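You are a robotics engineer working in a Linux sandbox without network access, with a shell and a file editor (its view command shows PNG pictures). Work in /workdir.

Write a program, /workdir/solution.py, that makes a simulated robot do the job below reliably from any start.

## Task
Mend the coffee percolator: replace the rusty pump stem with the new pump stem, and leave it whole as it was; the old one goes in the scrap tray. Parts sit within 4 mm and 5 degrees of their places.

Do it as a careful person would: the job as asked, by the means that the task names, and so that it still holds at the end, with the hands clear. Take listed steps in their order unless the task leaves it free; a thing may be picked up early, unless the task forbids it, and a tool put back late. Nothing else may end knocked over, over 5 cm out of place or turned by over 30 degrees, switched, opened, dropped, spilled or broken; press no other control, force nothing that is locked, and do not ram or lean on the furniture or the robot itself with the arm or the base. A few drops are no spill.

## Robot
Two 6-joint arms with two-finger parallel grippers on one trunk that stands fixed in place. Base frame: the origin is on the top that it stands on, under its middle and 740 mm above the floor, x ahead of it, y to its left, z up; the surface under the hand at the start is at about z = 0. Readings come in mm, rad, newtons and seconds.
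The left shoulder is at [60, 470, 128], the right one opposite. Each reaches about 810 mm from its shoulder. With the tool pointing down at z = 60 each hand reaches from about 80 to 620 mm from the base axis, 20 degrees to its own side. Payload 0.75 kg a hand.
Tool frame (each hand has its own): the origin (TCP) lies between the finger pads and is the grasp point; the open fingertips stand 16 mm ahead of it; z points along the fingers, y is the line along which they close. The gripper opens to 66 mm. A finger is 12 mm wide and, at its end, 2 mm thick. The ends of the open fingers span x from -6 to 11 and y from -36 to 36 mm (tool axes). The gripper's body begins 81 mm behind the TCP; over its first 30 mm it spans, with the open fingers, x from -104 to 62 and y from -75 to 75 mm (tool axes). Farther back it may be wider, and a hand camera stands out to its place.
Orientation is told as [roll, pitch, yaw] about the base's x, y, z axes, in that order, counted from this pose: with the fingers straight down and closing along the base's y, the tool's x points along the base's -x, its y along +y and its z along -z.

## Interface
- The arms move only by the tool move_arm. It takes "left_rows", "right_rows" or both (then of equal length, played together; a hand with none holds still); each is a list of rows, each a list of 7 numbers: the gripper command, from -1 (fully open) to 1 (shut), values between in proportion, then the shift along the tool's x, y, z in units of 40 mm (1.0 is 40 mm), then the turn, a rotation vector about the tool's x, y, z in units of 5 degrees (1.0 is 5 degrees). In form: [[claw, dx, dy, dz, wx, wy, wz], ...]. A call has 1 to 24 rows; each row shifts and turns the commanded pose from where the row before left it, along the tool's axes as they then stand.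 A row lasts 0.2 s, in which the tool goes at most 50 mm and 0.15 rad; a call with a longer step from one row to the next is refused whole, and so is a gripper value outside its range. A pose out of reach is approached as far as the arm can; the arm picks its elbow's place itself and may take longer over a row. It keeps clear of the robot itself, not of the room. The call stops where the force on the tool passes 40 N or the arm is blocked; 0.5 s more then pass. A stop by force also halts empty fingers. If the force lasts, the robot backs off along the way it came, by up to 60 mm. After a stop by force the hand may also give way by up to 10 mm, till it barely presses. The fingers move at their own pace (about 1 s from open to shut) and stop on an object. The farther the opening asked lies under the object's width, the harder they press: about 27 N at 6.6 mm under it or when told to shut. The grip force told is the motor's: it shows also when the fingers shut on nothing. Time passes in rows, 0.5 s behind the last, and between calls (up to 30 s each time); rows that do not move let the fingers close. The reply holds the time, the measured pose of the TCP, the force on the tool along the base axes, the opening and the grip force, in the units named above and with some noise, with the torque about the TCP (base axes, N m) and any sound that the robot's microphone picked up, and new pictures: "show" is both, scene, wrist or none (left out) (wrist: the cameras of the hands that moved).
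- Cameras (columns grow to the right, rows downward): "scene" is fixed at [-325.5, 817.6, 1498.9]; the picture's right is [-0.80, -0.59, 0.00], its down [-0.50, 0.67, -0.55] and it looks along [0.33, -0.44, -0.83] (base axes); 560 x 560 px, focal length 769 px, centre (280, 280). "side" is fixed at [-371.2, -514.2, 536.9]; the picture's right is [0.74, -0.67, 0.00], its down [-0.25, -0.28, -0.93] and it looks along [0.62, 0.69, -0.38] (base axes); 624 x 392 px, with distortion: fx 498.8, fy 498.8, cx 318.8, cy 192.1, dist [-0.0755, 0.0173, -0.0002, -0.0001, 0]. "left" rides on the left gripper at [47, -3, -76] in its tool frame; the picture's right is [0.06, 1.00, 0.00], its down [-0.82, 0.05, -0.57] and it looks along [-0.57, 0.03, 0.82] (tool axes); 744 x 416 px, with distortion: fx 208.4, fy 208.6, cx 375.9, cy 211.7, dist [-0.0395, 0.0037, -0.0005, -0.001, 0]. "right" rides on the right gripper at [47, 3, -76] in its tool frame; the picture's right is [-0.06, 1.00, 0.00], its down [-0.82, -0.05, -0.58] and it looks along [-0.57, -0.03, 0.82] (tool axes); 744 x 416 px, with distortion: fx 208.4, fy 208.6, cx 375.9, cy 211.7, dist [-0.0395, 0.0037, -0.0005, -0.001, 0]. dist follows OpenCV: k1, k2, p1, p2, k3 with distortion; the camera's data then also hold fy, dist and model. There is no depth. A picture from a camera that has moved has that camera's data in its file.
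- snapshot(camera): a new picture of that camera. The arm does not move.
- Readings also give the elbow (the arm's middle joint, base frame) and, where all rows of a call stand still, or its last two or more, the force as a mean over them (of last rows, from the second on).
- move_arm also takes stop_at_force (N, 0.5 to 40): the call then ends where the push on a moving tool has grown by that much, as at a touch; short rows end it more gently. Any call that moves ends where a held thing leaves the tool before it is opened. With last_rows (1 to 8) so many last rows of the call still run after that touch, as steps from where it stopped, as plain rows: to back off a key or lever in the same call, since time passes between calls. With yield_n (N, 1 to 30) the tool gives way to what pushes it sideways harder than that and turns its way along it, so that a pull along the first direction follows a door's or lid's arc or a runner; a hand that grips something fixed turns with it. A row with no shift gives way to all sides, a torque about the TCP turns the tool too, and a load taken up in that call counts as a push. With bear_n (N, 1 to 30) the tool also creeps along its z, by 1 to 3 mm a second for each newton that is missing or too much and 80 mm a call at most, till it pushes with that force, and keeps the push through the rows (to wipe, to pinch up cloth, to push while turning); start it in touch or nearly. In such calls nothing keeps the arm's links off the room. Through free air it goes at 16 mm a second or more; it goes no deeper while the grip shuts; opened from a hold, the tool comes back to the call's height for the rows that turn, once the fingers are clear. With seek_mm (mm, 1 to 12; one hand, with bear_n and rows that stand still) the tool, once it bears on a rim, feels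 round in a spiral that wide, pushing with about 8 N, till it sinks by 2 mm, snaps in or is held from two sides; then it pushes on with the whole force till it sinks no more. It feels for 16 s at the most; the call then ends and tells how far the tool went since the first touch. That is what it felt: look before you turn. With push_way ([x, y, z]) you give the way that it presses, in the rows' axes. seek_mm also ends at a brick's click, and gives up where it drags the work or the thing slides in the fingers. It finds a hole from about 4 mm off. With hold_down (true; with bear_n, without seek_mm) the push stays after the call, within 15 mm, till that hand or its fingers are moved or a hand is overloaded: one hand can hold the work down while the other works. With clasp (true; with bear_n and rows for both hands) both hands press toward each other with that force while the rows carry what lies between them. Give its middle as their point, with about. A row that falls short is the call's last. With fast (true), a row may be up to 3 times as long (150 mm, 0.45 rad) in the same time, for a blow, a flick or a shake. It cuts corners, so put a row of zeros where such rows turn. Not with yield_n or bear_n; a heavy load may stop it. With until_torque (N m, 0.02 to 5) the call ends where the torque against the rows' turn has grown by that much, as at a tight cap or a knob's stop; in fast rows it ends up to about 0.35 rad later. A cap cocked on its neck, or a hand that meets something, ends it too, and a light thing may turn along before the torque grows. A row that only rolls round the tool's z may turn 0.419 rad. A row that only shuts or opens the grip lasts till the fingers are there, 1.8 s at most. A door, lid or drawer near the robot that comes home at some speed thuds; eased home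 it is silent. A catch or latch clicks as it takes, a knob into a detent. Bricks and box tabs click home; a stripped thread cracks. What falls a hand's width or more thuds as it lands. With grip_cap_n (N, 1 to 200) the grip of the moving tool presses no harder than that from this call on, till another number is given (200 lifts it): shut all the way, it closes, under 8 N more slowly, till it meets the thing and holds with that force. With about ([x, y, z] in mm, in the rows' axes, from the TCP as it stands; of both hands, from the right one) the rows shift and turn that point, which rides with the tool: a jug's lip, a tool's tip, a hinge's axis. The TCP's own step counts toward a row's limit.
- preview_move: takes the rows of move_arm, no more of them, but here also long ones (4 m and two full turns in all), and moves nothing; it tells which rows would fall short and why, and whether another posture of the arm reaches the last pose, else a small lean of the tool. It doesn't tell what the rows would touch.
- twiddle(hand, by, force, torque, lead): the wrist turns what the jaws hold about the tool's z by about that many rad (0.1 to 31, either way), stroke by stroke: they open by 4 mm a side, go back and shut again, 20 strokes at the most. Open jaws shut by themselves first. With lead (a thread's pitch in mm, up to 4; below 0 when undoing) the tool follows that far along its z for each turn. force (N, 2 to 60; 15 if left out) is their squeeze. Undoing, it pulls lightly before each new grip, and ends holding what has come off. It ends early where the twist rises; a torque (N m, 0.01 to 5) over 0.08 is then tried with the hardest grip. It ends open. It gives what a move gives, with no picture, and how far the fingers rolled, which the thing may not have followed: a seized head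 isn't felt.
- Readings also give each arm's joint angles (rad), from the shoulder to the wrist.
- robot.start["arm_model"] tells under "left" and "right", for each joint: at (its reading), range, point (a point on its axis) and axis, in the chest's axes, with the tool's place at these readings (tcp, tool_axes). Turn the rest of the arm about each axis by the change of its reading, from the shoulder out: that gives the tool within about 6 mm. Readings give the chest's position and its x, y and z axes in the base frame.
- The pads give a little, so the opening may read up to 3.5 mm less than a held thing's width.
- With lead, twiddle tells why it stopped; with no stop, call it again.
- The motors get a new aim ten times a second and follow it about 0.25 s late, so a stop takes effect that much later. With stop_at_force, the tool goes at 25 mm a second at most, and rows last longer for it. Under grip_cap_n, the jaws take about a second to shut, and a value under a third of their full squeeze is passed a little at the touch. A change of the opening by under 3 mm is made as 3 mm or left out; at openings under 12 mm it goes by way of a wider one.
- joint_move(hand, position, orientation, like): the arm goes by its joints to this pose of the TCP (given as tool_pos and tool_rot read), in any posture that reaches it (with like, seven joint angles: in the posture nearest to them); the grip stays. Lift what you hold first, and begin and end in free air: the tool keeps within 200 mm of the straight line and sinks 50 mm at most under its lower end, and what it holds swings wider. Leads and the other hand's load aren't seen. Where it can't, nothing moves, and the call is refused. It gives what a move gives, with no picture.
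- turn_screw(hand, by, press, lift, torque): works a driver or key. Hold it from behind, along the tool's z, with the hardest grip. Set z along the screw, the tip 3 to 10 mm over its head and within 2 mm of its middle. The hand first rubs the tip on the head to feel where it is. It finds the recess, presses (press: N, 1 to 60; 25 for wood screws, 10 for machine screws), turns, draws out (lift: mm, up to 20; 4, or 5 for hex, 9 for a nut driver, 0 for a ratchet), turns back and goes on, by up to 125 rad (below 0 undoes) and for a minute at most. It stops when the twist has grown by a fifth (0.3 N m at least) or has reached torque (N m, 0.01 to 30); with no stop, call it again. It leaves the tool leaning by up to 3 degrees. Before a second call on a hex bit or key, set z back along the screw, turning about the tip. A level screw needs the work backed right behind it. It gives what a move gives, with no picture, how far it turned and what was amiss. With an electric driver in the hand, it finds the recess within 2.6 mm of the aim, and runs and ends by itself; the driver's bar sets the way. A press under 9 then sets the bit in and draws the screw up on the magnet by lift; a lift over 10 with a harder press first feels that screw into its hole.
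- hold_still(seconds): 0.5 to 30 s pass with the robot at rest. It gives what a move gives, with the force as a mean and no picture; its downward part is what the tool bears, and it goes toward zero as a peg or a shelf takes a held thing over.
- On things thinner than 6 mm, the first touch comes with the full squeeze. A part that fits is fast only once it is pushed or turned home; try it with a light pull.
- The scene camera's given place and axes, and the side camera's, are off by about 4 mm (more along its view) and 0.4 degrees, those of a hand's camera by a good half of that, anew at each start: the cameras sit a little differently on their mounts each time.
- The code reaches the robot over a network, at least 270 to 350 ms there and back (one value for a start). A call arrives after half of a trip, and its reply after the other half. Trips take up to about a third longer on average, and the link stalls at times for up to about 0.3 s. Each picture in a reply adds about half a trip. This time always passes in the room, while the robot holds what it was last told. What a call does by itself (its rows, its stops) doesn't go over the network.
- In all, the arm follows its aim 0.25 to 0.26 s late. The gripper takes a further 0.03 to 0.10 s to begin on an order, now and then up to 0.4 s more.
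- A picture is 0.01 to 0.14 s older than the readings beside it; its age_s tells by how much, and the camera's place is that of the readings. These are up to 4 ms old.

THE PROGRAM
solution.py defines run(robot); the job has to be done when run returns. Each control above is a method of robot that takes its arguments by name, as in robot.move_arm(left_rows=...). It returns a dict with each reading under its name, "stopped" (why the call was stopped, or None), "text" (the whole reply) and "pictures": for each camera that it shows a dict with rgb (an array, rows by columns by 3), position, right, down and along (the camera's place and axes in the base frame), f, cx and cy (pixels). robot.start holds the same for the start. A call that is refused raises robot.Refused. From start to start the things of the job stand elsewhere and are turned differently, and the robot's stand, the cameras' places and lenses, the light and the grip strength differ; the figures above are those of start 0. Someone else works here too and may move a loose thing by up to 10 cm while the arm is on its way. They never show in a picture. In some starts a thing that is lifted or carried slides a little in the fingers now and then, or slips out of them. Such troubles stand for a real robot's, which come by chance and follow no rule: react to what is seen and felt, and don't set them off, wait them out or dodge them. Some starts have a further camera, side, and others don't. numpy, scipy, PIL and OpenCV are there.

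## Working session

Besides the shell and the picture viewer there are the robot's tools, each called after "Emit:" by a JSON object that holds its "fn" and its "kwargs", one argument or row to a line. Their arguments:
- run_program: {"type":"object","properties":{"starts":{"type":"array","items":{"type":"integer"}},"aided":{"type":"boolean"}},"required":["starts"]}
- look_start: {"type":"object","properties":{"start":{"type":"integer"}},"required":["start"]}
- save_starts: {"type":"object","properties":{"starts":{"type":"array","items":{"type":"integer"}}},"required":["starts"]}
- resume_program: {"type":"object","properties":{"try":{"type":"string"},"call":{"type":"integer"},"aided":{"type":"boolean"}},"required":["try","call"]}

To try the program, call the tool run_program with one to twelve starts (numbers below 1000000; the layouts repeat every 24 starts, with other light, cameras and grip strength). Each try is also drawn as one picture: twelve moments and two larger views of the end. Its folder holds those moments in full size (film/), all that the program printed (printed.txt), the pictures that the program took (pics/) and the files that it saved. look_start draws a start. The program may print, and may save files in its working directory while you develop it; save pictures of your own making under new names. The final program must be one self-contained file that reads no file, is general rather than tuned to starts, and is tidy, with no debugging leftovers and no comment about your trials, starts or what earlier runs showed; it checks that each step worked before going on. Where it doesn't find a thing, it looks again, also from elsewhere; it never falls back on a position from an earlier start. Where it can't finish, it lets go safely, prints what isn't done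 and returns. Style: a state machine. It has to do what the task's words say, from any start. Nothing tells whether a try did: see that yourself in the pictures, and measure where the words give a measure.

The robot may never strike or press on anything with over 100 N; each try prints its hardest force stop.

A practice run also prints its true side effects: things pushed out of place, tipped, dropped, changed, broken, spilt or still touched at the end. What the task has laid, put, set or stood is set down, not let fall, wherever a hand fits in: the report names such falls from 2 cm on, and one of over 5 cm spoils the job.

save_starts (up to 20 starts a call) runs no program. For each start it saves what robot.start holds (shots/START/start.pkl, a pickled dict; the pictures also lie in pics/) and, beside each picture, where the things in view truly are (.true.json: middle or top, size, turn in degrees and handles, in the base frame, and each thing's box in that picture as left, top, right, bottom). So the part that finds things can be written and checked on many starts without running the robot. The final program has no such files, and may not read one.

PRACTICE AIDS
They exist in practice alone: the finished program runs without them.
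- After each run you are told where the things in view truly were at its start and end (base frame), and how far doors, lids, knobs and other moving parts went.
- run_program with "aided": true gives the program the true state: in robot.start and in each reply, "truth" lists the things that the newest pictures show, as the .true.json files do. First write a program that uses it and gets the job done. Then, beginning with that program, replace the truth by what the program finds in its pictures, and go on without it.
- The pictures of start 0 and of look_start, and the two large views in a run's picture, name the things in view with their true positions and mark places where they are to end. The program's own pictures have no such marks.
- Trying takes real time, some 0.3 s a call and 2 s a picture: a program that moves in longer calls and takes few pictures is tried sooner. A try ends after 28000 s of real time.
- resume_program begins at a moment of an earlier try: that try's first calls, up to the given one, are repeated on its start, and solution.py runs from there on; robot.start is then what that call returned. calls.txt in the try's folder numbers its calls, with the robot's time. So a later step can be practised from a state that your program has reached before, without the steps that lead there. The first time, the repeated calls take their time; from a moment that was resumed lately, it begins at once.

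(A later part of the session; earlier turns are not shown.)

```bash
cd /workdir && sed -n 1,420p src/40_job.py
```

```text
# ---------------------------------------------------------------- the job

State = Enum("State", "SURVEY PLAN SEARCH TAKE PARK SCRAP FIT INSPECT RECOVER FINISH END")
TILTS = (10, 14, 18, 22, 26, 30, 35, 40)
SWINGS = (0, 20, -20, 40, -40, 65, -65, 90, -90)
SWEEP = [(170, -130), (170, 130), (370, 0), (370, -230), (370, 230), (370, -460), (370, 460), (10, -220), (10, 220)]
TRUNK = (-10.0, 0.0, 45.0, 900.0)
TRAY_FLOOR = 4.0
FIRST_LOOK, NEXT_LOOK = Slack(50, 6, 4), Slack(10, 2, 2)


class Job:
    """A state machine: each state's method does one step, checks it and names the next state."""

    def __init__(self, robot):
        self.robot = robot
        self.arms = [Arm(robot, "left"), Arm(robot, "right")]
        self.pot = Thing("pot", POT, pot_score, 108)
        self.tray = Thing("scrap tray", None, tray_score, 110)
        self.lid = Part("lid", LID, partial(flat_score, colours=["blue"], radius=54, height=10), 55, Where.POT,
                        seat=118, mouth=125, grip=39, width=27.9, opening=56, seated=True)
        self.spreader = Part("spreader", SPREADER, partial(flat_score, colours=["metal"], radius=45, height=3), 45,
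                             Where.POT, seat=100, mouth=122, grip=21.5, width=18.6, opening=38)
        self.basket = Part("basket", BASKET, partial(flat_score, colours=["metal"], radius=46, height=25), 44,
                           Where.POT, seat=60, mouth=122, grip=40, width=16.3, opening=34)
        self.old = Part("rusty stem", STEM, partial(stem_score, colours=["rust"]), 25, Where.POT,
                        seat=4, grip=98, width=8.1, opening=32)
        self.new = Part("new stem", STEM, partial(stem_score, colours=["metal"]), 25,
                        seat=4, mouth=30, grip=98, width=8.1, opening=38)
        self.parts = [self.lid, self.spreader, self.basket, self.old, self.new]
        self.views, self.room_views, self.table, self.bad_spots = [], [], None, []
        self.searches = defaultdict(Search)
        self.arm, self.tilt = self.arms[0], TILTS[0]
        self.part = self.sought = self.spot = self.trouble = None
        self.troubles = 0

    def run(self):
        state = State.SURVEY
        while state is not State.END:
            try:
                state = getattr(self, state.name.lower())()
            except (Trouble, self.robot.Refused) as trouble:
                print(f"Trouble at {state.name}: {trouble}")
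                self.trouble, self.troubles = trouble, self.troubles + 1
                state = State.RECOVER if self.troubles <= 25 else State.END if state is State.FINISH else State.FINISH
        undone = [] if self.old.where is Where.TRAY else ["the rusty stem is not in the scrap tray"]
        undone += [f"the {part.name} is not in its place" for part in self.parts[::-1]
                   if part is not self.old and not part.seated]
        print("Not done: " + "; ".join(undone) if undone else "Done: the percolator is mended.")

    # -- the states

    def survey(self):
        """Look round with the arms where they start and with the arms out of the way."""
        first = [arm.look() for arm in self.arms]
        first += [View(self.robot.start["pictures"][name]) for name in self.room_cameras()]
        self.look_round()
        self.room_views += first
        self.views = list(self.room_views)
        return State.PLAN

    def plan(self):
        """Choose the next part, the hand for it and where it goes."""
        part = self.part = self.next_part()
        if part is None:
            return State.FINISH
        self.sought = next((t for t in (self.pot, self.tray, self.new, part) if t.where is Where.LOST), None)
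        if self.sought:
            return State.SEARCH
        if self.table is None:
            self.table, self.views = Table(self.views, (self.pot, self.tray, self.new)), []
        held = part.where is Where.HAND
        hands = [(self.arm, self.tilt)] if held else self.all_hands()
        source = [] if held else [part.pose]
        if part is self.old:
            goal, then = upright(self.tray.pose.foot, TRAY_FLOOR), State.SCRAP
        elif self.old.where is Where.TRAY and not (held and part.failures % 3 == 2):
            goal, then = upright(self.pot.pose.foot, part.seat), State.FIT
        else:
            goal, then = None, State.PARK
        if goal is not None:
            easiest = self.best_hand(self.all_hands(), [goal])[0]
            if easiest == np.inf:
                self.trouble = Trouble(f"no hand reaches the place of the {part.name}")
                return State.FINISH
            cost, arm, tilt = self.best_hand(hands, source + [goal])
            if cost == np.inf or not held and tilt > max(26, easiest + 6):
                self.spot, then = self.free_spot(self.arms, self.tilt if held else 26), State.PARK
                cost, arm, tilt = self.best_hand(hands, source + [upright(self.spot)])
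        else:
            cost, arm, tilt = self.best_hand(hands, source)
            self.spot = self.free_spot([arm], tilt)
        if cost == np.inf:
            raise Trouble(f"no hand reaches the {part.name}")
        self.arm, self.tilt = arm, tilt
        return then if held else State.TAKE

    def search(self):
        """Look for a thing at the next of its likely places, from close by."""
        thing = self.sought
        search = self.searches[thing]
        while not search.leads:
            if search.rounds == 5:
                return State.FINISH
            search.rounds += 1
            search.leads = self.likely_places(thing, search.rounds)
        place, *search.leads = search.leads
        search.tried += (place,)
        arm = self.view_place(place, loaded_first=search.rounds == 1)
        if arm:
            view = self.look(arm)
            if self.table is None:
                self.views = self.views[:13] + [view]
            if not self.recognise(arm, view, thing, place):
                hints = [p for p in self.hints(thing, [view], 0.4)[:1] if apart(search.tried, p).min() > 60]
                search.leads = hints + search.leads
        return State.PLAN

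    def take(self):
        """Close in on the part, looking three times, grip it and lift it."""
        arm, part = self.arm, self.part
        planned = part.pose
        self.clear_way(arm)
        arm.set_opening(part.opening)
        above = planned.point(part.grip + 75)
        arm.travel(at_height(above, max(above[2], 150)), self.stance(arm, self.tilt, planned)[1], over=210)
        self.see(part, FIRST_LOOK)
        if apart(part.pose.foot, planned.foot) > 30:
            return State.PLAN
        axes = self.stance(arm, self.tilt, part.pose)[1]
        for rise in (46, 22):
            arm.nudge(part.pose.point(part.grip + rise) - arm.tcp, axes)
            self.see(part, NEXT_LOOK)
        arm.glide(np.zeros(3), Pose(part.pose.point(part.grip), part.pose.axis))
        grasp = arm.to_hand(part.pose)
        if abs(arm.grip(0) - part.width) > 2.5:
            arm.grip(part.opening)
            raise Missing(part)
        part.pose = part.grasp = grasp
        part.where, part.seated, arm.loaded = Where.HAND, False, True
        self.searches.clear()
        arm.rise(self.carry_height())
        self.look(arm)
        part.grasp = part.pose
        return State.PLAN

    def park(self):
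        """Stand the part on the chosen spot of the table."""
        self.set_down(upright(self.spot), Where.TABLE)
        return State.PLAN

    def scrap(self):
        """Stand the rusty stem in the middle of the tray."""
        arm, planned = self.arm, self.tray.pose.foot
        axes = self.upright_axes(upright(planned, TRAY_FLOOR))
        self.clear_way(arm)
        arm.travel(arm.viewpoint(planned, axes, self.carry_height()), axes, self.carry_height(), pace=25.0)
        if not self.recognise(arm, self.look(arm), self.tray, planned):
            raise Missing(self.tray)
        if apart(self.tray.pose.foot, planned) < 35:
            self.set_down(upright(self.tray.pose.foot, TRAY_FLOOR), Where.TRAY)
        return State.PLAN

    def fit(self):
        """Lower the part into the pot, over the stem where it goes on one, and let go when it sits."""
        arm, part = self.arm, self.part
        seat = upright(self.pot.pose.foot, part.seat)
        self.clear_way(arm)
        axes = self.upright_axes(seat)
        arm.travel(at_height(seat.foot, CLEAR) - axes @ part.pose.foot, axes, self.carry_height(), pace=25.0)
        self.see_pot_past_part()
        if apart(self.pot.pose.foot, seat.foot) > 35:
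            return State.PLAN
        for height in (100, 60) if part is self.new else (part.mouth + 15,):
            arm.glide(part.pose.foot, self.way_in(height), self.upright_axes(seat))
            if height > 90 and part is not self.lid:
                self.see_rim(arm, self.look(arm), Slack(4, 1, 0.05), least=70)
        arm.glide(part.pose.foot, self.way_in(part.mouth + 3), within=0.7)
        if part in (self.basket, self.spreader):
            if arm.feel_down(13):
                raise Trouble(f"the {part.name} did not find the stem")
            arm.glide(part.pose.foot, Pose(self.pot.pose.point(part.seat + 3), UP), within=1.0)
        self.touch_down(self.pot.pose.point(part.seat)[2], 7 if part is self.new else 3.5)
        self.let_go(Where.POT)
        return State.INSPECT

    def inspect(self):
        """Measure how the part sits in the pot; one that is off is taken out and fitted again."""
        part = self.part
        self.see(part, Slack(8, 3, 3))
        seat = self.pot.pose.point(part.seat)
        off = max(apart(part.pose.point(height), seat) for height in (0, part.shape.height))
        allowed = 2.6 if part.failures < 2 else 3.6
        part.seated = max(off, abs(part.pose.foot[2] - seat[2])) < allowed and part.pose.lean() < allowed
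        print("inspect", part.name, (part.pose.foot - seat).round(1), round(off, 1), round(part.pose.lean(), 1))
        if not part.seated:
            raise Trouble(f"the {part.name} sits {off:.1f} mm off")
        return State.PLAN

    def recover(self):
        """After trouble: find out what the hand holds, get it up into free air, and note what has to be sought."""
        arm, part = self.arm, self.part
        if isinstance(self.trouble, Missing):
            self.trouble.thing.where = Where.LOST
        elif part:
            part.failures += 1
        if part and part.where is Where.HAND:
            arm.loaded = arm.grip(0) >= 3
            if not arm.loaded:
                part.pose, part.where, part.failures = upright(arm.from_hand(part.pose).foot), Where.LOST, 0
                arm.grip(part.width + 16)
        arm.rise(self.carry_height() if arm.loaded else 210)
        if arm.loaded:
            self.look(arm)
        return State.PLAN

    def finish(self):
        """Put down what is still held and take the hands clear."""
        self.troubles = np.inf
        if self.arm.loaded:
            self.spot = self.free_spot([self.arm], self.tilt)
            self.park()
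        for arm in self.arms:
            arm.go_home()
        return State.END

    # -- choosing

    def next_part(self):
        if self.old.where is not Where.TRAY:
            return next((part for part in self.parts[:3] if part.where not in (Where.TABLE, Where.TRAY)), self.old)
        return next((part for part in (self.new, self.basket, self.spreader, self.lid) if not part.seated), None)

    def all_hands(self):
        return [(arm, tilt) for arm in self.arms for tilt in TILTS]

    def best_hand(self, hands, poses):
        """The cost, arm and tilt with which the part is best handled at all these poses."""
        costs = [tilt + sum(self.stance(arm, tilt, p)[0] + apart(p.foot, arm.shoulder) / 200 for p in poses)
                 for arm, tilt in hands]
        return min(costs), *hands[int(np.argmin(costs))]

    def others(self):
        """The things that stand on the table, but for the part in question."""
        return [t for t in (self.pot, self.tray, *self.parts) if t.where is Where.TABLE and t is not self.part]

    def posts_near(self, place):
        """What the hand has to keep clear of, as upright posts."""
        posts = [TRUNK, *self.table.posts[apart(self.table.posts, place) < 220]]
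        for thing in self.others():
            x, y, _ = thing.pose.foot
            if thing is self.pot and apart(place, thing.pose.foot) < 55:
                posts += [(x + dx, y + dy, 2, POT.height) for dx, dy, _ in circle(52, 48)]
            elif thing is self.tray:
                posts += [(x, y, thing.spread, 30)] * bool(apart(place, thing.pose.foot) > 80)
            else:
                posts.append((x, y, 12 if thing.shape is STEM else thing.spread, thing.shape.height))
        return np.array(posts)

    def stance(self, arm, tilt, pose):
        """The cost and the tool axes of the best way to hold the part at this pose."""
        part, posts, best = self.part, self.posts_near(pose.foot), (np.inf, None)
        tcp = pose.point(part.grip)
        for swing in SWINGS:
            axes = turn_onto(UP, pose.axis) @ arm.attitude(pose.foot, tilt, swing)
            if arm.reaches(tcp, axes) and arm.reaches(at_height(tcp, CLEAR + part.grip), axes):
                cost = abs(swing) / 4 + 2 * max(8 - clearance(tcp, axes, part.opening, posts), 0)
                best = min(best, (cost, axes), key=lambda b: b[0])
            if best[0] <= abs(swing) / 4:
                break
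        return best if best[1] is not None else (np.inf, arm.attitude(pose.foot, tilt))

    def free_spot(self, arms, tilt):
        """A clear place on the table for the part, which these arms reach."""
        part, table = self.part, self.table
        places, low = table.places, part.shape is not STEM
        start = self.arm.tcp if part.where is Where.HAND else part.pose.foot
        gaps = [table.bare_round - part.spread - 30, places[:, 0] - 110, apart(places, (0, 0)) - 160]
        gaps += [apart(places, arm.shoulder) - 235 for arm in self.arms]
        gaps += [apart(places, spot) - 80 for spot in self.bad_spots]
        way = np.min([table.openness(start + share * (places - start)) for share in np.linspace(0.3, 1, 8)], 0)
        costs = 4 * np.maximum(140 - table.openness(places), 0) + 8 * np.maximum(90 - way, 0)
        costs += np.max([apart(places, arm.shoulder) for arm in arms], 0) * (0.5 if len(arms) == 1 else 3)
        costs += apart(places, start) * (len(arms) == 1)
        for thing in self.others():
            gaps.append(apart(places, thing.pose.foot) - thing.spread - part.spread - 20)
            tall = thing.shape in (POT, STEM) and low
            costs += 6 * np.maximum((60 if tall else 20) - gaps[-1], 0)
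        fitting = np.min(gaps, 0) > 0
        for place in places[fitting][np.argsort(costs[fitting])]:
            tcp = at_height(place, CLEAR + part.grip)
            if all(arm.reaches(tcp, arm.attitude(place, tilt if arm is self.arm else 26)) for arm in arms):
                return place
        raise Trouble(f"there is no clear place for the {part.name}")

    # -- finding

    def room_cameras(self):
        return [name for name in ("scene", "side") if name in self.robot.start["pictures"]]

    def look_round(self):
        for arm in self.arms:
            arm.go_home()
        self.room_views = [View(self.robot.snapshot(camera=name)["pictures"][name]) for name in self.room_cameras()]
        self.room_views += [self.look(arm) for arm in self.arms]

    def likely_places(self, thing, search_round):
        """Where the thing was last; where a look round suggests; all over the table; then the first two again."""
        if search_round in (1, 4):
            return [] if thing.pose is None else [thing.pose.foot]
        if search_round == 3:
            return [np.array([x, y, 0.0]) for x, y in SWEEP]
        if thing.pose is not None or search_round > 2:
            self.look_round()
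        return self.hints(thing, self.room_views + self.views[len(self.room_views):], 0.3)[:4]

    def hints(self, thing, views, least):
        """Places that look like the thing in these pictures, the likeliest first."""
        places = grid((250, 0), 620, max(7, thing.spread / 8))
        places = places[(abs(places[:, 0] - 260) < 420) & (apart(places, (0, 0)) > 75)]
        for other in self.others():
            if other is not self.tray:
                places = places[apart(places, other.pose.foot) > other.shape.radius + 10]
        found = [peak for view in views for peak in peaks(places, thing.score(view, places), least, 90)]
        found = [place for _, place in sorted(found, key=lambda peak: -peak[0])]
        return [place for k, place in enumerate(found) if all(apart(place, other) > 60 for other in found[:k])]

    def view_place(self, place, loaded_first):
        """Bring a hand's camera over a place; returns its arm, or None if none gets there."""
        for tilt in TILTS:
            for arm in sorted(self.arms, key=lambda a: (a.loaded != loaded_first, apart(a.shoulder, place))):
                axes, z = arm.attitude(place, tilt), self.carry_height() if arm.loaded else 260
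                tcp = arm.viewpoint(at_height(place, 60), axes, z) + 60 * arm.loaded * axes[:, 1]
                if arm.reaches(tcp, axes) and clearance(tcp, axes, FULL_OPENING, np.array([TRUNK])) > 0:
                    self.clear_way(arm)
                    if not arm.loaded:
                        arm.set_opening(FULL_OPENING)
                    arm.travel(tcp, axes, over=z)
                    return arm
        return None

    def recognise(self, arm, view, thing, place):
        """Tell whether the picture shows the thing near place, and note how it stands."""
        wide = Slack(130, 6, 4)
        if thing is self.tray:
            middle = tray_middle(view, place)
            if middle is not None:
                thing.pose, thing.where = upright(middle), Where.TABLE
            return middle is not None
        if thing is self.pot:
            return self.see_rim(arm, view, wide, place=place, least=45 if arm.loaded else 70)
        seen = sight(view, thing.shape, [upright(place, arm.floor)], wide)
        looks_right = seen.support > 0.6 and thing.score(view, at_height(seen.pose.foot, 0)[None])[0] > 0.3
        if (looks_right or self.is_sighted(thing, seen)) and self.has_room(thing, seen.pose.foot):
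            thing.pose = upright(seen.pose.foot, seen.pose.foot[2])
            thing.where = Where.TRAY if in_tray(view, thing.pose, thing.spread) else Where.TABLE
            return True
        if apart(place, self.pot.pose.foot) < 150 and thing.pose is not None:
            self.see_rim(arm, view, Slack(20, 4, 0.05), least=45)
            shape = STEM_IN_POT if thing.shape is STEM else thing.shape
            heights = [thing.seat] if thing.shape is STEM else np.arange(thing.seat, 137, 6)
            guesses = [pose for z in heights for pose in leaning(Pose(self.pot.pose.point(z), UP), (8, 16, 24), 0)]
            seen = sight(view, shape, guesses, Slack(36, 0.5 if thing.shape is STEM else 4, 4))
            if self.is_sighted(thing, seen) and apart(seen.pose.foot, self.pot.pose.foot) < 55:
                thing.pose, thing.where = seen.pose, Where.POT
                return True
        return False

    def is_sighted(self, part, seen):
        return seen.support > 0.7 and seen.points > 40 and (seen.holes > 30 or not part.shape.holes)

    def has_room(self, part, place):
        """Whether the part could stand there, beside the other things."""
        return all(apart(other.pose.foot, place) > 0.7 * (other.shape.radius + part.shape.radius)
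                   for other in self.others() if other not in (self.tray, part))

    # -- seeing from close by

    def look(self, arm):
        """A picture from a hand. If that holds a part, measure how it sits there and mask it."""
        view, part = arm.look(), self.part
        if arm.loaded:
            grasp = arm.from_hand(part.grasp)
            seen = sight(view, part.shape, [grasp], Slack(4, 1.5, 2))
            if seen.support < 0.75:
                turns = [turn(np.radians(angle) * arm.axes[:, 1]) for angle in (0, -6, 6, -12, 12, -19, 19, -27, 27)]
                guesses = [Pose(arm.tcp + t @ (grasp.point(-slide) - arm.tcp), t @ grasp.axis)
                           for slide in range(-4, 29, 4) for t in turns]
                slid = sight(view, part.shape, guesses, Slack(6, 2.5, 3))
                if slid.support > max(seen.support + 0.1, 0.6):
                    seen, part.grasp = slid, arm.to_hand(slid.pose)
            if seen.support > 0.6:
                part.pose = arm.to_hand(seen.pose)
            pose = arm.from_hand(part.pose)
            view.discs = part.shape.discs(pose, 2.0)
        return view

    def see_rim(self, arm, view, slack, least, place=None):
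        """Measure the pot by its rim, or by the lid while that is on; tells whether enough of it showed."""
        foot = at_height(self.pot.pose.foot if place is None else place, arm.floor)
        shape, height = (LID, self.lid.seat) if self.lid.seated else (POT, 0)
        seen = sight(view, shape, [Pose(foot + height * UP, UP)], slack)
        if seen.support < 0.76 or seen.points < least:
            return False
        pose = arm.level(view, seen.pose, height) if slack.lean > 1 and seen.points > 100 else seen.pose
        self.move_pot(upright(pose.foot, pose.foot[2] - height))
        return True

    def move_pot(self, pose):
        for part in self.parts:
            if part.where is Where.POT:
                old = part.pose or Pose(pose.point(part.seat), UP)
                part.pose = Pose(old.foot + pose.foot - (self.pot.pose or pose).foot, old.axis)
        self.pot.pose, self.pot.where = pose, Where.TABLE

    def see_pot_past_part(self):
        """Measure the pot from over it. Where the held part hides the rim, look past it from either side."""
        arm = self.arm
```

```bash
cd /workdir && sed -n 418,520p src/40_job.py; ls runs | tail -30; grep -n "Trouble\|>>\|TRUE" runs/013_start16/log.txt | cut -c1-330 | tail -60
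```

```text
    def see_pot_past_part(self):
        """Measure the pot from over it. Where the held part hides the rim, look past it from either side."""
        arm = self.arm
        if self.part is not self.lid and self.see_rim(arm, self.look(arm), Slack(25, 4, 0.05), least=70):
            return
        found, across = [], unit(arm.axes[:, 1] * (1, 1, 0))
        for shift in (48, -96):
            arm.nudge(shift * across)
            if not self.see_rim(arm, self.look(arm), Slack(25, 1, 0.05), least=45):
                raise Missing(self.pot)
            found.append(self.pot.pose.foot)
        if apart(*found) > 15:
            raise Missing(self.pot)
        self.move_pot(Pose(np.mean(found, 0), UP))
        arm.nudge((self.pot.pose.foot - arm.from_hand(self.part.pose).foot) * (1, 1, 0))

    def see(self, part, slack):
        """Measure a part that stands in the pot or on the table, from over it."""
        arm = self.arm
        view = arm.look()
        if part.where is not Where.POT:
            height = TRAY_FLOOR if part.where is Where.TRAY else 0.0
            seen = sight(view, part.shape, [upright(part.pose.foot, arm.floor + height)], slack)
            if not self.is_sighted(part, seen):
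                raise Missing(part)
            part.pose = arm.level(view, seen.pose, height)
            return view
        covered = part is self.lid and not part.seated
        if not covered and not self.see_rim(arm, view, slack, least=60) and part.pose.lean() < 4:
            raise Missing(self.pot)
        if part.shape is STEM:
            seen = sight(view, STEM_IN_POT, [part.pose], Slack(10, 0.5, 2))
        else:
            seen = sight(view, part.shape, [part.pose], slack._replace(reach=min(slack.reach, 20)))
        if not self.is_sighted(part, seen):
            raise Missing(part)
        part.pose = seen.pose
        return view

    # -- handling

    def clear_way(self, arm):
        for other in self.arms:
            if other is not arm:
                other.go_home()

    def carry_height(self):
        return CLEAR + np.linalg.norm(self.part.pose.foot)

    def upright_axes(self, pose):
        """Tool axes that hold the part upright at this pose."""
        axes = self.stance(self.arm, self.tilt, pose)[1]
        return turn_onto(axes @ self.part.pose.axis, UP) @ axes

    def way_in(self, height):
        """The line down which the part goes in: that of the stem's tip where it is threaded on it, else the pot's."""
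        under = {self.basket: self.new, self.spreader: self.basket}.get(self.part)
        middle = under.pose.point(self.part.mouth - under.seat) if under else self.pot.pose.foot
        return upright(middle, self.pot.pose.point(height)[2])

    def touch_down(self, level, allowed):
        """Lower the part till something bears it, which has to be at about this level."""
        arm, part = self.arm, self.part
        for force in (6.0, 12.0):
            if not arm.feel_down(max(arm.from_hand(part.pose).foot[2] - level, 0) + 18, force):
                raise Trouble(f"nothing bears the {part.name}")
            if arm.from_hand(part.pose).foot[2] - level > allowed:
                self.look(arm)
            print("touch", part.name, round(arm.from_hand(part.pose).foot[2] - level, 1))
            if arm.from_hand(part.pose).foot[2] - level <= allowed:
                return
        raise Trouble(f"the {part.name} rests on something")

    def let_go(self, where):
        arm, part = self.arm, self.part
        foot = arm.from_hand(part.pose).foot
        arm.grip(part.width + 16)
        self.searches.clear()
        part.pose, part.where = upright(foot, self.pot.pose.point(part.seat)[2] if where is Where.POT else foot[2]), where
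        arm.rise(foot[2] + part.shape.height + 55)

    def set_down(self, pose, where):
        """Stand the part on the table or in the tray, and see that it stands there."""
        arm, part = self.arm, self.part
        axes = self.upright_axes(pose)
        self.clear_way(arm)
        arm.travel(pose.point(40) - axes @ part.pose.foot, axes, self.carry_height(), pace=25.0)
        self.bad_spots.append(pose.foot)
        self.touch_down(pose.foot[2] + arm.floor, 12)
        self.bad_spots.pop()
        self.let_go(where)
        view = self.see(part, Slack(14, 4, 3))
        part.where = Where.TRAY if in_tray(view, part.pose, part.spread) else Where.TABLE


def run(robot):
    Job(robot).run()
010_start0
010_start3
011_start1
011_start10
011_start11
011_start12
011_start13
011_start2
011_start4
011_start5
011_start6
011_start7
011_start8
011_start9
012_start1
012_start10
012_start11
012_start12
012_start2
012_start4
013_start14
013_start15
013_start16
013_start17
013_start18
013_start19
013_start20
013_start21
013_start22
013_start23
169:   TRUE [('percopot', [212, -33, 63], 0), ('pumpstem', [210, -27, 63], 0), ('percolid', [389, -206, 25], 0), ('rustystem', [317, 184, 63], 0), ('scraptray', [312, 193, 15], 0)]
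170:>> TAKE basket right tilt 10 spot [ 420. -370.    0.]
183:   TRUE [('percopot', [212, -33, 63], 0), ('pumpstem', [210, -27, 63], 0), ('coffebask', [416, -370, 173], 1), ('coffespre', [285, -354, 8], 0), ('percolid', [389, -206, 25], 0), ('rustystem', [317, 184, 63], 0), ('scraptray', [312, 193, 15], 0)]
184:>> FIT basket right tilt 10 spot [ 420. -370.    0.]
207:   TRUE [('percopot', [212, -33, 63], 0), ('pumpstem', [211, -25, 63], 0), ('coffebask', [211, -26, 80], 0), ('percolid', [389, -206, 25], 0), ('rustystem', [317, 184, 63], 0), ('scraptray', [312, 193, 15], 0)]
208:>> INSPECT basket right tilt 10 spot [ 420. -370.    0.]
212:   TRUE [('percopot', [212, -33, 63], 0), ('pumpstem', [211, -25, 63], 0), ('coffebask', [211, -26, 80], 0), ('percolid', [389, -206, 25], 0), ('rustystem', [317, 184, 63], 0), ('scraptray', [312, 193, 15], 0)]
213:>> TAKE spreader right tilt 10 spot [ 420. -370.    0.]
226:   TRUE [('percopot', [212, -33, 63], 0), ('pumpstem', [211, -25, 63], 0), ('coffebask', [211, -26, 80], 0), ('coffespre', [282, -352, 165], 1), ('percolid', [389, -206, 25], 0), ('rustystem', [317, 184, 63], 0), ('scraptray', [312, 193, 15], 0)]
227:>> FIT spreader right tilt 10 spot [ 420. -370.    0.]
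230:   TRUE [('percopot', [212, -33, 63], 0), ('pumpstem', [211, -25, 63], 0), ('coffebask', [211, -26, 80], 0), ('coffespre', [109, -360, 39], 113), ('percolid', [389, -206, 25], 0), ('rustystem', [317, 184, 63], 0), ('scraptray', [312, 193, 15], 0)]
231:Trouble at FIT: the right arm stopped in row 12 (right hand): the held thing left the tool; the commanded pose is now the measured one
232:>> RECOVER spreader right tilt 10 spot [ 420. -370.    0.]
236:   TRUE [('percopot', [212, -33, 63], 0), ('pumpstem', [211, -25, 63], 0), ('coffebask', [211, -26, 80], 0), ('coffespre', [109, -360, 39], 113), ('percolid', [389, -206, 25], 0), ('rustystem', [317, 184, 63], 0), ('scraptray', [312, 193, 15], 0)]
237:>> SEARCH spreader right tilt 10 spot [ 420. -370.    0.]
242:   TRUE [('percopot', [212, -33, 63], 0), ('pumpstem', [211, -25, 63], 0), ('coffebask', [211, -26, 80], 0), ('percolid', [389, -206, 25], 0), ('rustystem', [317, 184, 63], 0), ('scraptray', [312, 193, 15], 0)]
243:>> SEARCH spreader right tilt 10 spot [ 420. -370.    0.]
246:   TRUE [('percopot', [212, -33, 63], 0), ('pumpstem', [211, -25, 63], 0), ('percolid', [389, -206, 25], 0), ('rustystem', [317, 184, 63], 0), ('scraptray', [312, 193, 15], 0)]
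247:>> SEARCH spreader right tilt 10 spot [ 420. -370.    0.]
251:   TRUE [('percopot', [212, -33, 63], 0), ('pumpstem', [211, -25, 63], 0), ('coffebask', [211, -26, 80], 0), ('coffespre', [108, -360, 38], 116), ('percolid', [389, -206, 25], 0), ('rustystem', [317, 184, 63], 0), ('scraptray', [312, 193, 15], 0)]
252:>> SEARCH spreader right tilt 10 spot [ 420. -370.    0.]
255:   TRUE [('percopot', [212, -33, 63], 0), ('pumpstem', [211, -25, 63], 0), ('coffebask', [211, -26, 80], 0), ('coffespre', [108, -359, 37], 117), ('percolid', [389, -206, 25], 0), ('rustystem', [317, 184, 63], 0), ('scraptray', [312, 193, 15], 0)]
256:>> SEARCH spreader right tilt 10 spot [ 420. -370.    0.]
259:   TRUE [('percopot', [212, -33, 63], 0), ('pumpstem', [211, -25, 63], 0), ('coffebask', [211, -26, 80], 0), ('coffespre', [108, -359, 37], 118), ('percolid', [389, -206, 25], 0), ('rustystem', [317, 184, 63], 0), ('scraptray', [312, 193, 15], 0)]
260:>> SEARCH spreader right tilt 10 spot [ 420. -370.    0.]
264:   TRUE [('percopot', [212, -33, 63], 0), ('pumpstem', [211, -25, 63], 0), ('coffebask', [211, -26, 80], 0), ('coffespre', [108, -359, 37], 118), ('percolid', [389, -206, 25], 0), ('rustystem', [317, 184, 63], 0), ('scraptray', [312, 193, 15], 0)]
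265:>> SEARCH spreader right tilt 10 spot [ 420. -370.    0.]
271:   TRUE [('percopot', [212, -33, 63], 0), ('pumpstem', [211, -25, 63], 0), ('coffebask', [211, -26, 80], 0), ('coffespre', [108, -359, 37], 118), ('percolid', [389, -206, 25], 0), ('rustystem', [317, 184, 63], 0), ('scraptray', [312, 193, 15], 0)]
272:>> SEARCH spreader right tilt 10 spot [ 420. -370.    0.]
276:   TRUE [('percopot', [212, -33, 63], 0), ('pumpstem', [211, -25, 63], 0), ('coffebask', [211, -26, 80], 0), ('coffespre', [108, -359, 37], 119), ('percolid', [389, -206, 25], 0), ('rustystem', [317, 184, 63], 0), ('scraptray', [312, 193, 15], 0)]
277:>> SEARCH spreader right tilt 10 spot [ 420. -370.    0.]
280:   TRUE [('percopot', [212, -33, 63], 0), ('pumpstem', [211, -25, 63], 0), ('coffebask', [211, -26, 80], 0), ('coffespre', [108, -359, 37], 119), ('percolid', [389, -206, 25], 0), ('rustystem', [317, 184, 63], 0)]
281:>> SEARCH spreader right tilt 10 spot [ 420. -370.    0.]
284:   TRUE [('percopot', [212, -33, 63], 0), ('pumpstem', [211, -25, 63], 0), ('coffebask', [211, -26, 80], 0), ('coffespre', [108, -359, 36], 119), ('percolid', [389, -206, 25], 0), ('rustystem', [317, 184, 63], 0), ('scraptray', [312, 193, 15], 0)]
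285:>> SEARCH spreader right tilt 10 spot [ 420. -370.    0.]
289:   TRUE [('percopot', [212, -33, 63], 0), ('pumpstem', [211, -25, 63], 0), ('coffebask', [211, -26, 80], 0), ('coffespre', [109, -358, 36], 119), ('percolid', [389, -206, 25], 0), ('rustystem', [317, 184, 63], 0), ('scraptray', [312, 193, 15], 0)]
290:>> SEARCH spreader right tilt 10 spot [ 420. -370.    0.]
294:   TRUE [('percopot', [212, -33, 63], 0), ('pumpstem', [211, -25, 63], 0), ('coffebask', [211, -26, 80], 0), ('coffespre', [109, -358, 36], 119), ('percolid', [389, -206, 25], 0), ('rustystem', [317, 184, 63], 0), ('scraptray', [312, 193, 15], 0)]
295:>> SEARCH spreader right tilt 10 spot [ 420. -370.    0.]
299:   TRUE [('percopot', [212, -33, 63], 0), ('pumpstem', [211, -25, 63], 0), ('coffebask', [211, -26, 80], 0), ('coffespre', [109, -358, 36], 119), ('percolid', [389, -206, 25], 0), ('rustystem', [317, 184, 63], 0), ('scraptray', [312, 193, 15], 0)]
300:>> SEARCH spreader right tilt 10 spot [ 420. -370.    0.]
304:   TRUE [('percopot', [212, -33, 63], 0), ('pumpstem', [211, -25, 63], 0), ('coffebask', [211, -26, 80], 0), ('coffespre', [109, -358, 36], 119), ('percolid', [389, -206, 25], 0), ('rustystem', [317, 184, 63], 0), ('scraptray', [312, 193, 15], 0)]
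305:>> SEARCH spreader right tilt 10 spot [ 420. -370.    0.]
309:   TRUE [('percopot', [212, -33, 63], 0), ('pumpstem', [211, -25, 63], 0), ('coffebask', [211, -26, 80], 0), ('coffespre', [109, -358, 36], 119), ('percolid', [389, -206, 25], 0), ('rustystem', [317, 184, 63], 0), ('scraptray', [312, 193, 15], 0)]
310:>> SEARCH spreader right tilt 10 spot [ 420. -370.    0.]
314:   TRUE [('percopot', [212, -33, 63], 0), ('pumpstem', [211, -25, 63], 0), ('coffebask', [211, -26, 80], 0), ('coffespre', [109, -358, 36], 120), ('percolid', [389, -206, 25], 0), ('rustystem', [317, 184, 63], 0), ('scraptray', [312, 193, 15], 0)]
315:>> SEARCH spreader right tilt 10 spot [ 420. -370.    0.]
321:   TRUE [('percopot', [212, -33, 63], 0), ('pumpstem', [211, -25, 63], 0), ('coffebask', [211, -26, 80], 0), ('coffespre', [109, -358, 36], 120), ('percolid', [389, -206, 25], 0), ('rustystem', [317, 184, 63], 0), ('scraptray', [312, 193, 15], 0)]
322:>> SEARCH spreader right tilt 10 spot [ 420. -370.    0.]
326:   TRUE [('percopot', [212, -33, 63], 0), ('pumpstem', [211, -25, 63], 0), ('coffebask', [211, -26, 80], 0), ('coffespre', [109, -358, 36], 120), ('percolid', [389, -206, 25], 0), ('rustystem', [317, 184, 63], 0), ('scraptray', [312, 193, 15], 0)]
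327:>> SEARCH spreader right tilt 10 spot [ 420. -370.    0.]
330:   TRUE [('percopot', [212, -33, 63], 0), ('pumpstem', [211, -25, 63], 0), ('coffebask', [211, -26, 80], 0), ('coffespre', [109, -358, 36], 120), ('percolid', [389, -206, 25], 0), ('rustystem', [317, 184, 63], 0), ('scraptray', [312, 193, 15], 0)]
331:>> SEARCH spreader right tilt 10 spot [ 420. -370.    0.]
334:   TRUE [('percopot', [212, -33, 63], 0), ('pumpstem', [211, -25, 63], 0), ('coffebask', [211, -26, 80], 0), ('coffespre', [109, -358, 36], 120), ('percolid', [389, -206, 25], 0), ('rustystem', [317, 184, 63], 0), ('scraptray', [312, 193, 15], 0)]
335:>> SEARCH spreader right tilt 10 spot [ 420. -370.    0.]
339:   TRUE [('percopot', [212, -33, 63], 0), ('pumpstem', [211, -25, 63], 0), ('coffebask', [211, -26, 80], 0), ('coffespre', [109, -358, 36], 120), ('percolid', [389, -206, 25], 0), ('rustystem', [317, 184, 63], 0), ('scraptray', [312, 193, 15], 0)]
340:>> SEARCH spreader right tilt 10 spot [ 420. -370.    0.]
341:   TRUE [('percopot', [212, -33, 63], 0), ('pumpstem', [211, -25, 63], 0), ('coffebask', [211, -26, 80], 0), ('coffespre', [109, -358, 36], 120), ('percolid', [389, -206, 25], 0), ('rustystem', [317, 184, 63], 0), ('scraptray', [312, 193, 15], 0)]
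342:>> FINISH spreader right tilt 10 spot [ 420. -370.    0.]
344:   TRUE [('percopot', [212, -33, 63], 0), ('pumpstem', [211, -25, 63], 0), ('coffebask', [211, -26, 80], 0), ('coffespre', [109, -358, 36], 120), ('percolid', [389, -206, 25], 0), ('rustystem', [317, 184, 63], 0), ('scraptray', [312, 193, 15], 0)]
```

```bash
cd /workdir && ls runs/013_start16 | grep -v "pkl" ; ls runs/013_start16/film; ls runs/013_start16/pics | head -80 | tr '\n' ' '; sed -n 225,236p runs/013_start16/log.txt | cut -c1-260; cat runs/013_start16/printed.txt | tail -20 | cut -c1-400; df -h /workdir | tail -1
```

```text
calls.txt
film
film.png
log.txt
pics
printed.txt
solution.py
00_0s.png
01_22s.png
02_50s.png
03_75s.png
04_103s.png
05_133s.png
06_167s.png
07_209s.png
08_263s.png
09_321s.png
10_399s.png
11_460s.png
000_left.json 000_left.png 000_right.json 000_right.png 000_scene.json 000_scene.png 000_side.json 000_side.png 001_left.json 001_left.png 002_right.json 002_right.png 006_scene.json 006_scene.png 007_side.json 007_side.png 008_left.json 008_left.png 009_right.json 009_right.png 012_right.json 012_right.png 016_left.json 016_left.png 020_right.json 020_right.png 023_right.json 023_right.png 025_right.json 025_right.png 028_right.json 028_right.png 035_right.json 035_right.png 042_right.json 042_right.png 045_right.json 045_right.png 047_right.json 047_right.png 050_right.json 050_right.png 057_right.json 057_right.png 064_right.json 064_right.png 067_right.json 067_right.png 069_right.json 069_right.png 072_right.json 072_right.png 079_right.json 079_right.png 086_right.json 086_right.png 090_left.json 090_left.png 092_left.json 092_left.png 094_left.json 094_left.png 103_left.json 103_left.png 105_left.json 105_left.png 111_left.json 111_left.png 115_right.json 115_right.png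 118_right.json 118_right.png 120_right.json 120_right.png 127_right.json 127_right.png 129_right.json 129_right.png 135_right.json 135_right.png    #059 pic50 SPREADER r4 g1 sup 0.90 n 91 h 119 foot [ 285.  -357.6  157. ] d [-0.3  0.7 -1.6] lean [0.8 0.7]
   TRUE [('percopot', [212, -33, 63], 0), ('pumpstem', [211, -25, 63], 0), ('coffebask', [211, -26, 80], 0), ('coffespre', [282, -352, 165], 1), ('percolid', [389, -206, 25], 0), ('rustystem', [317, 184, 63], 0), ('scraptray', [312, 193, 15], 0)]
>> FIT spreader right tilt 10 spot [ 420. -370.    0.]
   !! move_arm ['stopped in row 12 (right hand): the held thing left the tool; the commanded pose is now the measured one']
  c164 t303.0 r n14 tcp [228.1 -85.8 183.6] lag [0. 0. 0.] F [1.  0.8 0. ] w 0.0 rot [0. 0. 0.] skew [-2.7 -2.1]
   TRUE [('percopot', [212, -33, 63], 0), ('pumpstem', [211, -25, 63], 0), ('coffebask', [211, -26, 80], 0), ('coffespre', [109, -360, 39], 113), ('percolid', [389, -206, 25], 0), ('rustystem', [317, 184, 63], 0), ('scraptray', [312, 193, 15], 0)]
Trouble at FIT: the right arm stopped in row 12 (right hand): the held thing left the tool; the commanded pose is now the measured one
>> RECOVER spreader right tilt 10 spot [ 420. -370.    0.]
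  c165 t304.2 r n2 tcp [228.1 -85.9 183.6] lag [ 0.  -0.1  0. ] F [ 0.3  0.7 -0.5] w 0.0 rot [-0.1  0.1 -0. ] skew [-2.7 -2.1]
  c166 t305.9 r n2 tcp [228.1 -85.9 183.5] lag [ 0.  -0.1 -0.1] F [0.5 0.2 0. ] w 35.0 rot [-0.1  0.1 -0. ] skew [-2.7 -2.1]
  c167 t307.2 r n2 tcp [228.1 -86.6 204.3] lag [ 0.  -0.8 -5.7] F [-0.4 -2.1 -5.8] w 35.0 rot [-0.8  0.3 -0.2] skew [-2.7 -2.1]
   TRUE [('percopot', [212, -33, 63], 0), ('pumpstem', [211, -25, 63], 0), ('coffebask', [211, -26, 80], 0), ('coffespre', [109, -360, 39], 113), ('percolid', [389, -206, 25], 0), ('rustystem', [317, 184, 63], 0), ('scraptray', [312, 193, 15], 0)]
Trouble at FIT: the right arm stopped in row 12 (right hand): the held thing left the tool
Not done: the spreader is not in its place; the lid is not in its place
/dev/vda        252G  4.0G   78G   5% /
```

View /workdir/runs/013_start16/film.png

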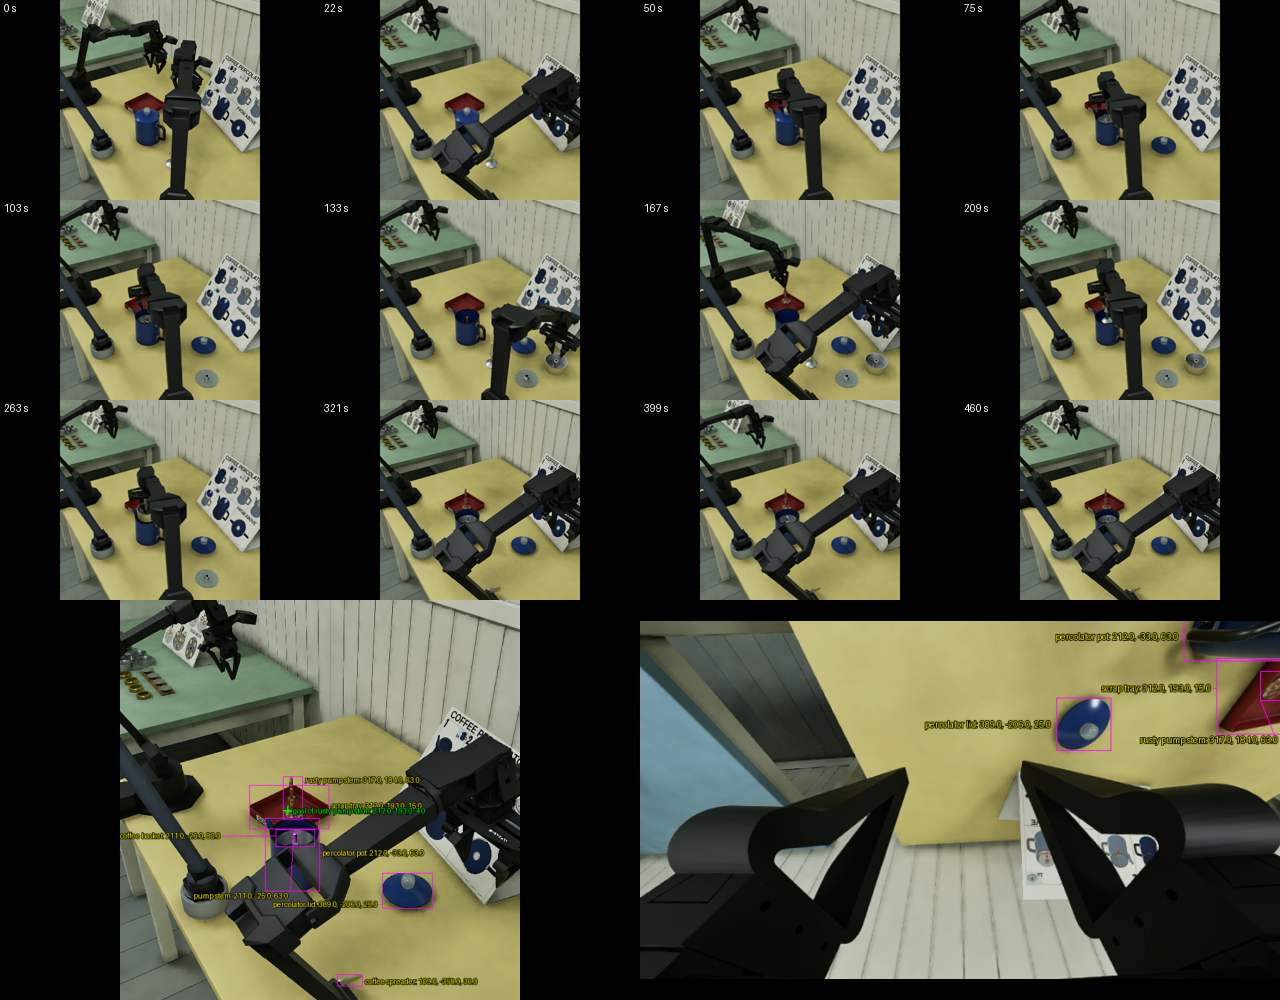

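```bash
cd /workdir && for s in 14 18; do echo == $s; grep -n -B9 -A14 "Trouble" runs/013_start$s/log.txt | cut -c1-250; done
```

```text
== 14
132-  c94 t179.2 l n1 tcp [183.6   6.6  97.6] lag [-0.7 -2.2  6.2] F [ 1.  -2.3  5.3] w 31.9 rot [-0.6 -0.4 -0.2] skew [ 1.2 -1.5]
133-  c95 t180.8 l n2 tcp [183.7   6.9  97. ] lag [-0.6 -1.9  5.6] F [ 0.9 -1.8  6.4] w 8.4 rot [-0.5 -0.5 -0.2] skew [ 1.2 -1.5]
134-  c96 t184.0 l n12 tcp [182.6  10.7 258.4] lag [-1.7  1.9  0.1] F [-3.6 16.  -9.3] w 8.4 rot [ 0.1 -0.4  0.1] skew [ 1.2 -1.5]
135-   #038 pic35 STEM r4 g1 sup 0.92 n 86 h 0 foot [182.5  11.2 159.9] d [-0.2 -1.2 -0.4] lean [ 0.2 -0.6]
136-   TRUE [('percopot', [364, -76, 63], 0), ('pumpstem', [159, -134, 59], 0), ('coffebask', [301, -419, 20], 0), ('percolid', [262, -284, 25], 0), ('rustystem', [177, 6, 221], 0), ('scraptray', [353, 164, 15], 0)]
137->> SCRAP rusty stem left tilt 10 spot [180.   0.   0.]
138-  c98 t188.3 l n11 tcp [307.1 228.  254.7] lag [-1.  -0.5 -4. ] F [ 7.8 -8.9  5.8] w 8.4 rot [0.2 0.2 0.1] skew [ 1.2 -1.5]
139-   #039 pic36 STEM r4 g1 sup 0.95 n 87 h 0 foot [307.1 228.2 156.2] d [ 0.2 -0.   0.3] lean [-0.1 -0.1]
140-   TRUE [('percopot', [364, -76, 63], 0), ('pumpstem', [159, -134, 59], 0), ('percolid', [262, -284, 25], 0), ('rustystem', [305, 224, 216], 0), ('scraptray', [353, 164, 15], 0)]
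141:Trouble at SCRAP: the scrap tray is not where it was
142->> RECOVER rusty stem left tilt 10 spot [180.   0.   0.]
143-  c100 t190.8 l n2 tcp [306.6 228.5 254.6] lag [-1.5  0.  -4.1] F [ 8.8 -8.1  5.8] w 8.4 rot [0.2 0.2 0.1] skew [ 1.2 -1.5]
144-   #040 pic37 STEM r4 g1 sup 0.96 n 88 h 0 foot [306.9 228.5 156.1] d [ 0.2 -0.   0.3] lean [-0.1 -0.1]
145-   TRUE [('percopot', [364, -76, 63], 0), ('pumpstem', [159, -134, 59], 0), ('percolid', [262, -284, 25], 0), ('rustystem', [304, 224, 216], 0), ('scraptray', [353, 164, 15], 0)]
146->> SEARCH scrap tray left tilt 10 spot [180.   0.   0.]
147-  c102 t193.2 l n2 tcp [362.2 257.3 256.9] lag [-5.7  3.  -1.5] F [-8.7  6.3 -8.7] w 8.4 rot [-0.2 -0.3  0.2] skew [ 1.2 -1.5]
148-   #041 pic38 STEM r4 g1 sup 0.94 n 87 h 0 foot [363.2 255.9 158.7] d [0.1 0.  0.1] lean [-0.3  0.4]
149-   TRUE [('percopot', [364, -76, 63], 0), ('pumpstem', [159, -134, 59], 0), ('coffebask', [301, -419, 20], 0), ('percolid', [262, -284, 25], 0), ('rustystem', [362, 253, 219], 1), ('scraptray', [353, 164, 15], 0)]
150->> SCRAP rusty stem left tilt 10 spot [180.   0.   0.]
151-  c104 t195.9 l n3 tcp [303.  217.2 255.2] lag [-3.3 -0.3 -3.4] F [ 8.2 -8.   6.4] w 8.4 rot [-0.1  0.2 -0. ] skew [ 1.2 -1.5]
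152-   #042 pic39 STEM r4 g1 sup 0.97 n 89 h 0 foot [303.  216.9 156.6] d [0.2 0.  0.3] lean [-0.   0.2]
153-  c106 t199.7 l n8 tcp [357.6 165.9 146.6] lag [-1.5 -0.7  4.1] F [ 1.7 -0.9  4.6] w 8.4 rot [-0.8 -0.5 -0.2] skew [ 1.2 -1.5]
154-   !! move_arm ['stopped in row 18 (left hand):']
155-  c107 t204.1 l n21 tcp [358.5 163.9 101.7] lag [0. 0. 0.] F [-0.9  2.3 -1.9] w 8.4 rot [0. 0. 0.] skew [ 1.2 -1.5]
== 18
107-  c75 t144.0 l n1 tcp [169.  -12.3 105.5] lag [-0.8  0.1  6.7] F [ 0.  -1.7  5.8] w 31.9 rot [-0.3 -0.6 -0.1] skew [-3.3  2.4]
108-  c76 t145.7 l n2 tcp [169.7 -12.5 104.8] lag [-0.1 -0.1  6. ] F [ 2.3 -7.3  7.8] w 8.2 rot [-0.4 -0.5 -0.1] skew [-3.3  2.4]
109-  c77 t148.9 l n12 tcp [168.4  -9.7 257.5] lag [-1.4  2.7 -1.1] F [-5.4 16.9 -8.9] w 8.2 rot [ 0.1 -0.3 -0.4] skew [-3.3  2.4]
110-   #033 pic30 STEM r4 g1 sup 0.97 n 91 h 0 foot [168.4  -9.3 158.2] d [-0.6  0.1 -1.7] lean [0.1 0.6]
111-   TRUE [('percopot', [170, -10, 63], 0), ('pumpstem', [379, -106, 59], 0), ('coffebask', [269, -348, 20], 0), ('coffespre', [263, -217, 8], 0), ('percolid', [120, -237, 25], 0), ('rustystem', [175, -3, 212], 0), ('scraptray', [141, 244, 15], 0)]
112->> SCRAP rusty stem left tilt 10 spot [ 270. -350.    0.]
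113-  c79 t153.9 l n14 tcp [119.2 310.2 261.7] lag [ 0.5 -0.8  1.3] F [ 1.2 -5.5  5.2] w 8.2 rot [-0.4 -0.3 -0.2] skew [-3.3  2.4]
114-   #034 pic31 STEM r4 g1 sup 0.93 n 86 h 0 foot [119.5 312.1 159.6] d [ 0.2 -0.4 -1. ] lean [-0.5  0.1]
115-   TRUE [('percopot', [170, -10, 63], 0), ('pumpstem', [379, -106, 59], 0), ('coffebask', [269, -348, 20], 0), ('coffespre', [263, -217, 8], 0), ('percolid', [120, -237, 25], 0), ('rustystem', [128, 321, 216], 0), ('scraptray', [141, 244, 15], 0)
116:Trouble at SCRAP: the scrap tray is not where it was
117->> RECOVER rusty stem left tilt 10 spot [ 270. -350.    0.]
118-  c81 t156.6 l n2 tcp [118.8 311.7 260.8] lag [0.1 0.7 0.4] F [ 0.5 -5.3  5.7] w 8.2 rot [-0.4 -0.4 -0.1] skew [-3.3  2.4]
119-  c82 t157.6 l n1 tcp [118.8 311.7 260.6] lag [ 0.1  0.7 -0.8] F [ 0.2 -4.   1.9] w 8.2 rot [-0.4 -0.4 -0.1] skew [-3.3  2.4]
120-   #035 pic32 STEM r4 g1 sup 0.95 n 87 h 0 foot [119.4 312.3 159.2] d [ 0.2 -0.4 -1. ] lean [-0.4  0.1]
121-   TRUE [('percopot', [170, -10, 63], 0), ('pumpstem', [379, -106, 59], 0), ('coffebask', [269, -348, 20], 0), ('coffespre', [263, -217, 8], 0), ('percolid', [120, -237, 25], 0), ('rustystem', [128, 321, 216], 0), ('scraptray', [141, 244, 15], 0)
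122->> SEARCH scrap tray left tilt 10 spot [ 270. -350.    0.]
123-  c84 t160.2 l n2 tcp [180.1 317.8 259.1] lag [-3.3  3.5 -2.3] F [-3.6  3.7 -6.2] w 8.2 rot [0.  0.2 0. ] skew [-3.3  2.4]
124-   #036 pic33 STEM r4 g1 sup 0.92 n 85 h 0 foot [179.7 316.3 157.6] d [ 0.3 -0.6 -1.4] lean [0.3 0.8]
125-   TRUE [('percopot', [170, -10, 63], 0), ('pumpstem', [379, -106, 59], 0), ('coffebask', [269, -348, 20], 0), ('coffespre', [263, -217, 8], 0), ('percolid', [120, -237, 25], 0), ('rustystem', [183, 325, 214], 2), ('scraptray', [141, 244, 15], 0)
126->> SCRAP rusty stem left tilt 10 spot [ 270. -350.    0.]
127-  c86 t163.2 l n4 tcp [111.6 290.8 263.3] lag [-0.2  1.8  1.5] F [ 2.1 -4.7  5.1] w 8.2 rot [-0.3  0.  -0.3] skew [-3.3  2.4]
128-   #037 pic34 STEM r4 g1 sup 0.93 n 86 h 0 foot [111.6 291.  161.7] d [ 0.1 -0.4 -1. ] lean [0.  0.4]
129-  c88 t167.1 l n8 tcp [142.6 235.1 150.8] lag [1.  1.4 5.4] F [ 0.8 -0.5  4. ] w 8.2 rot [-0.5 -0.4  0. ] skew [-3.3  2.4]
130-   !! move_arm ['stopped in row 17 (left hand):']
```

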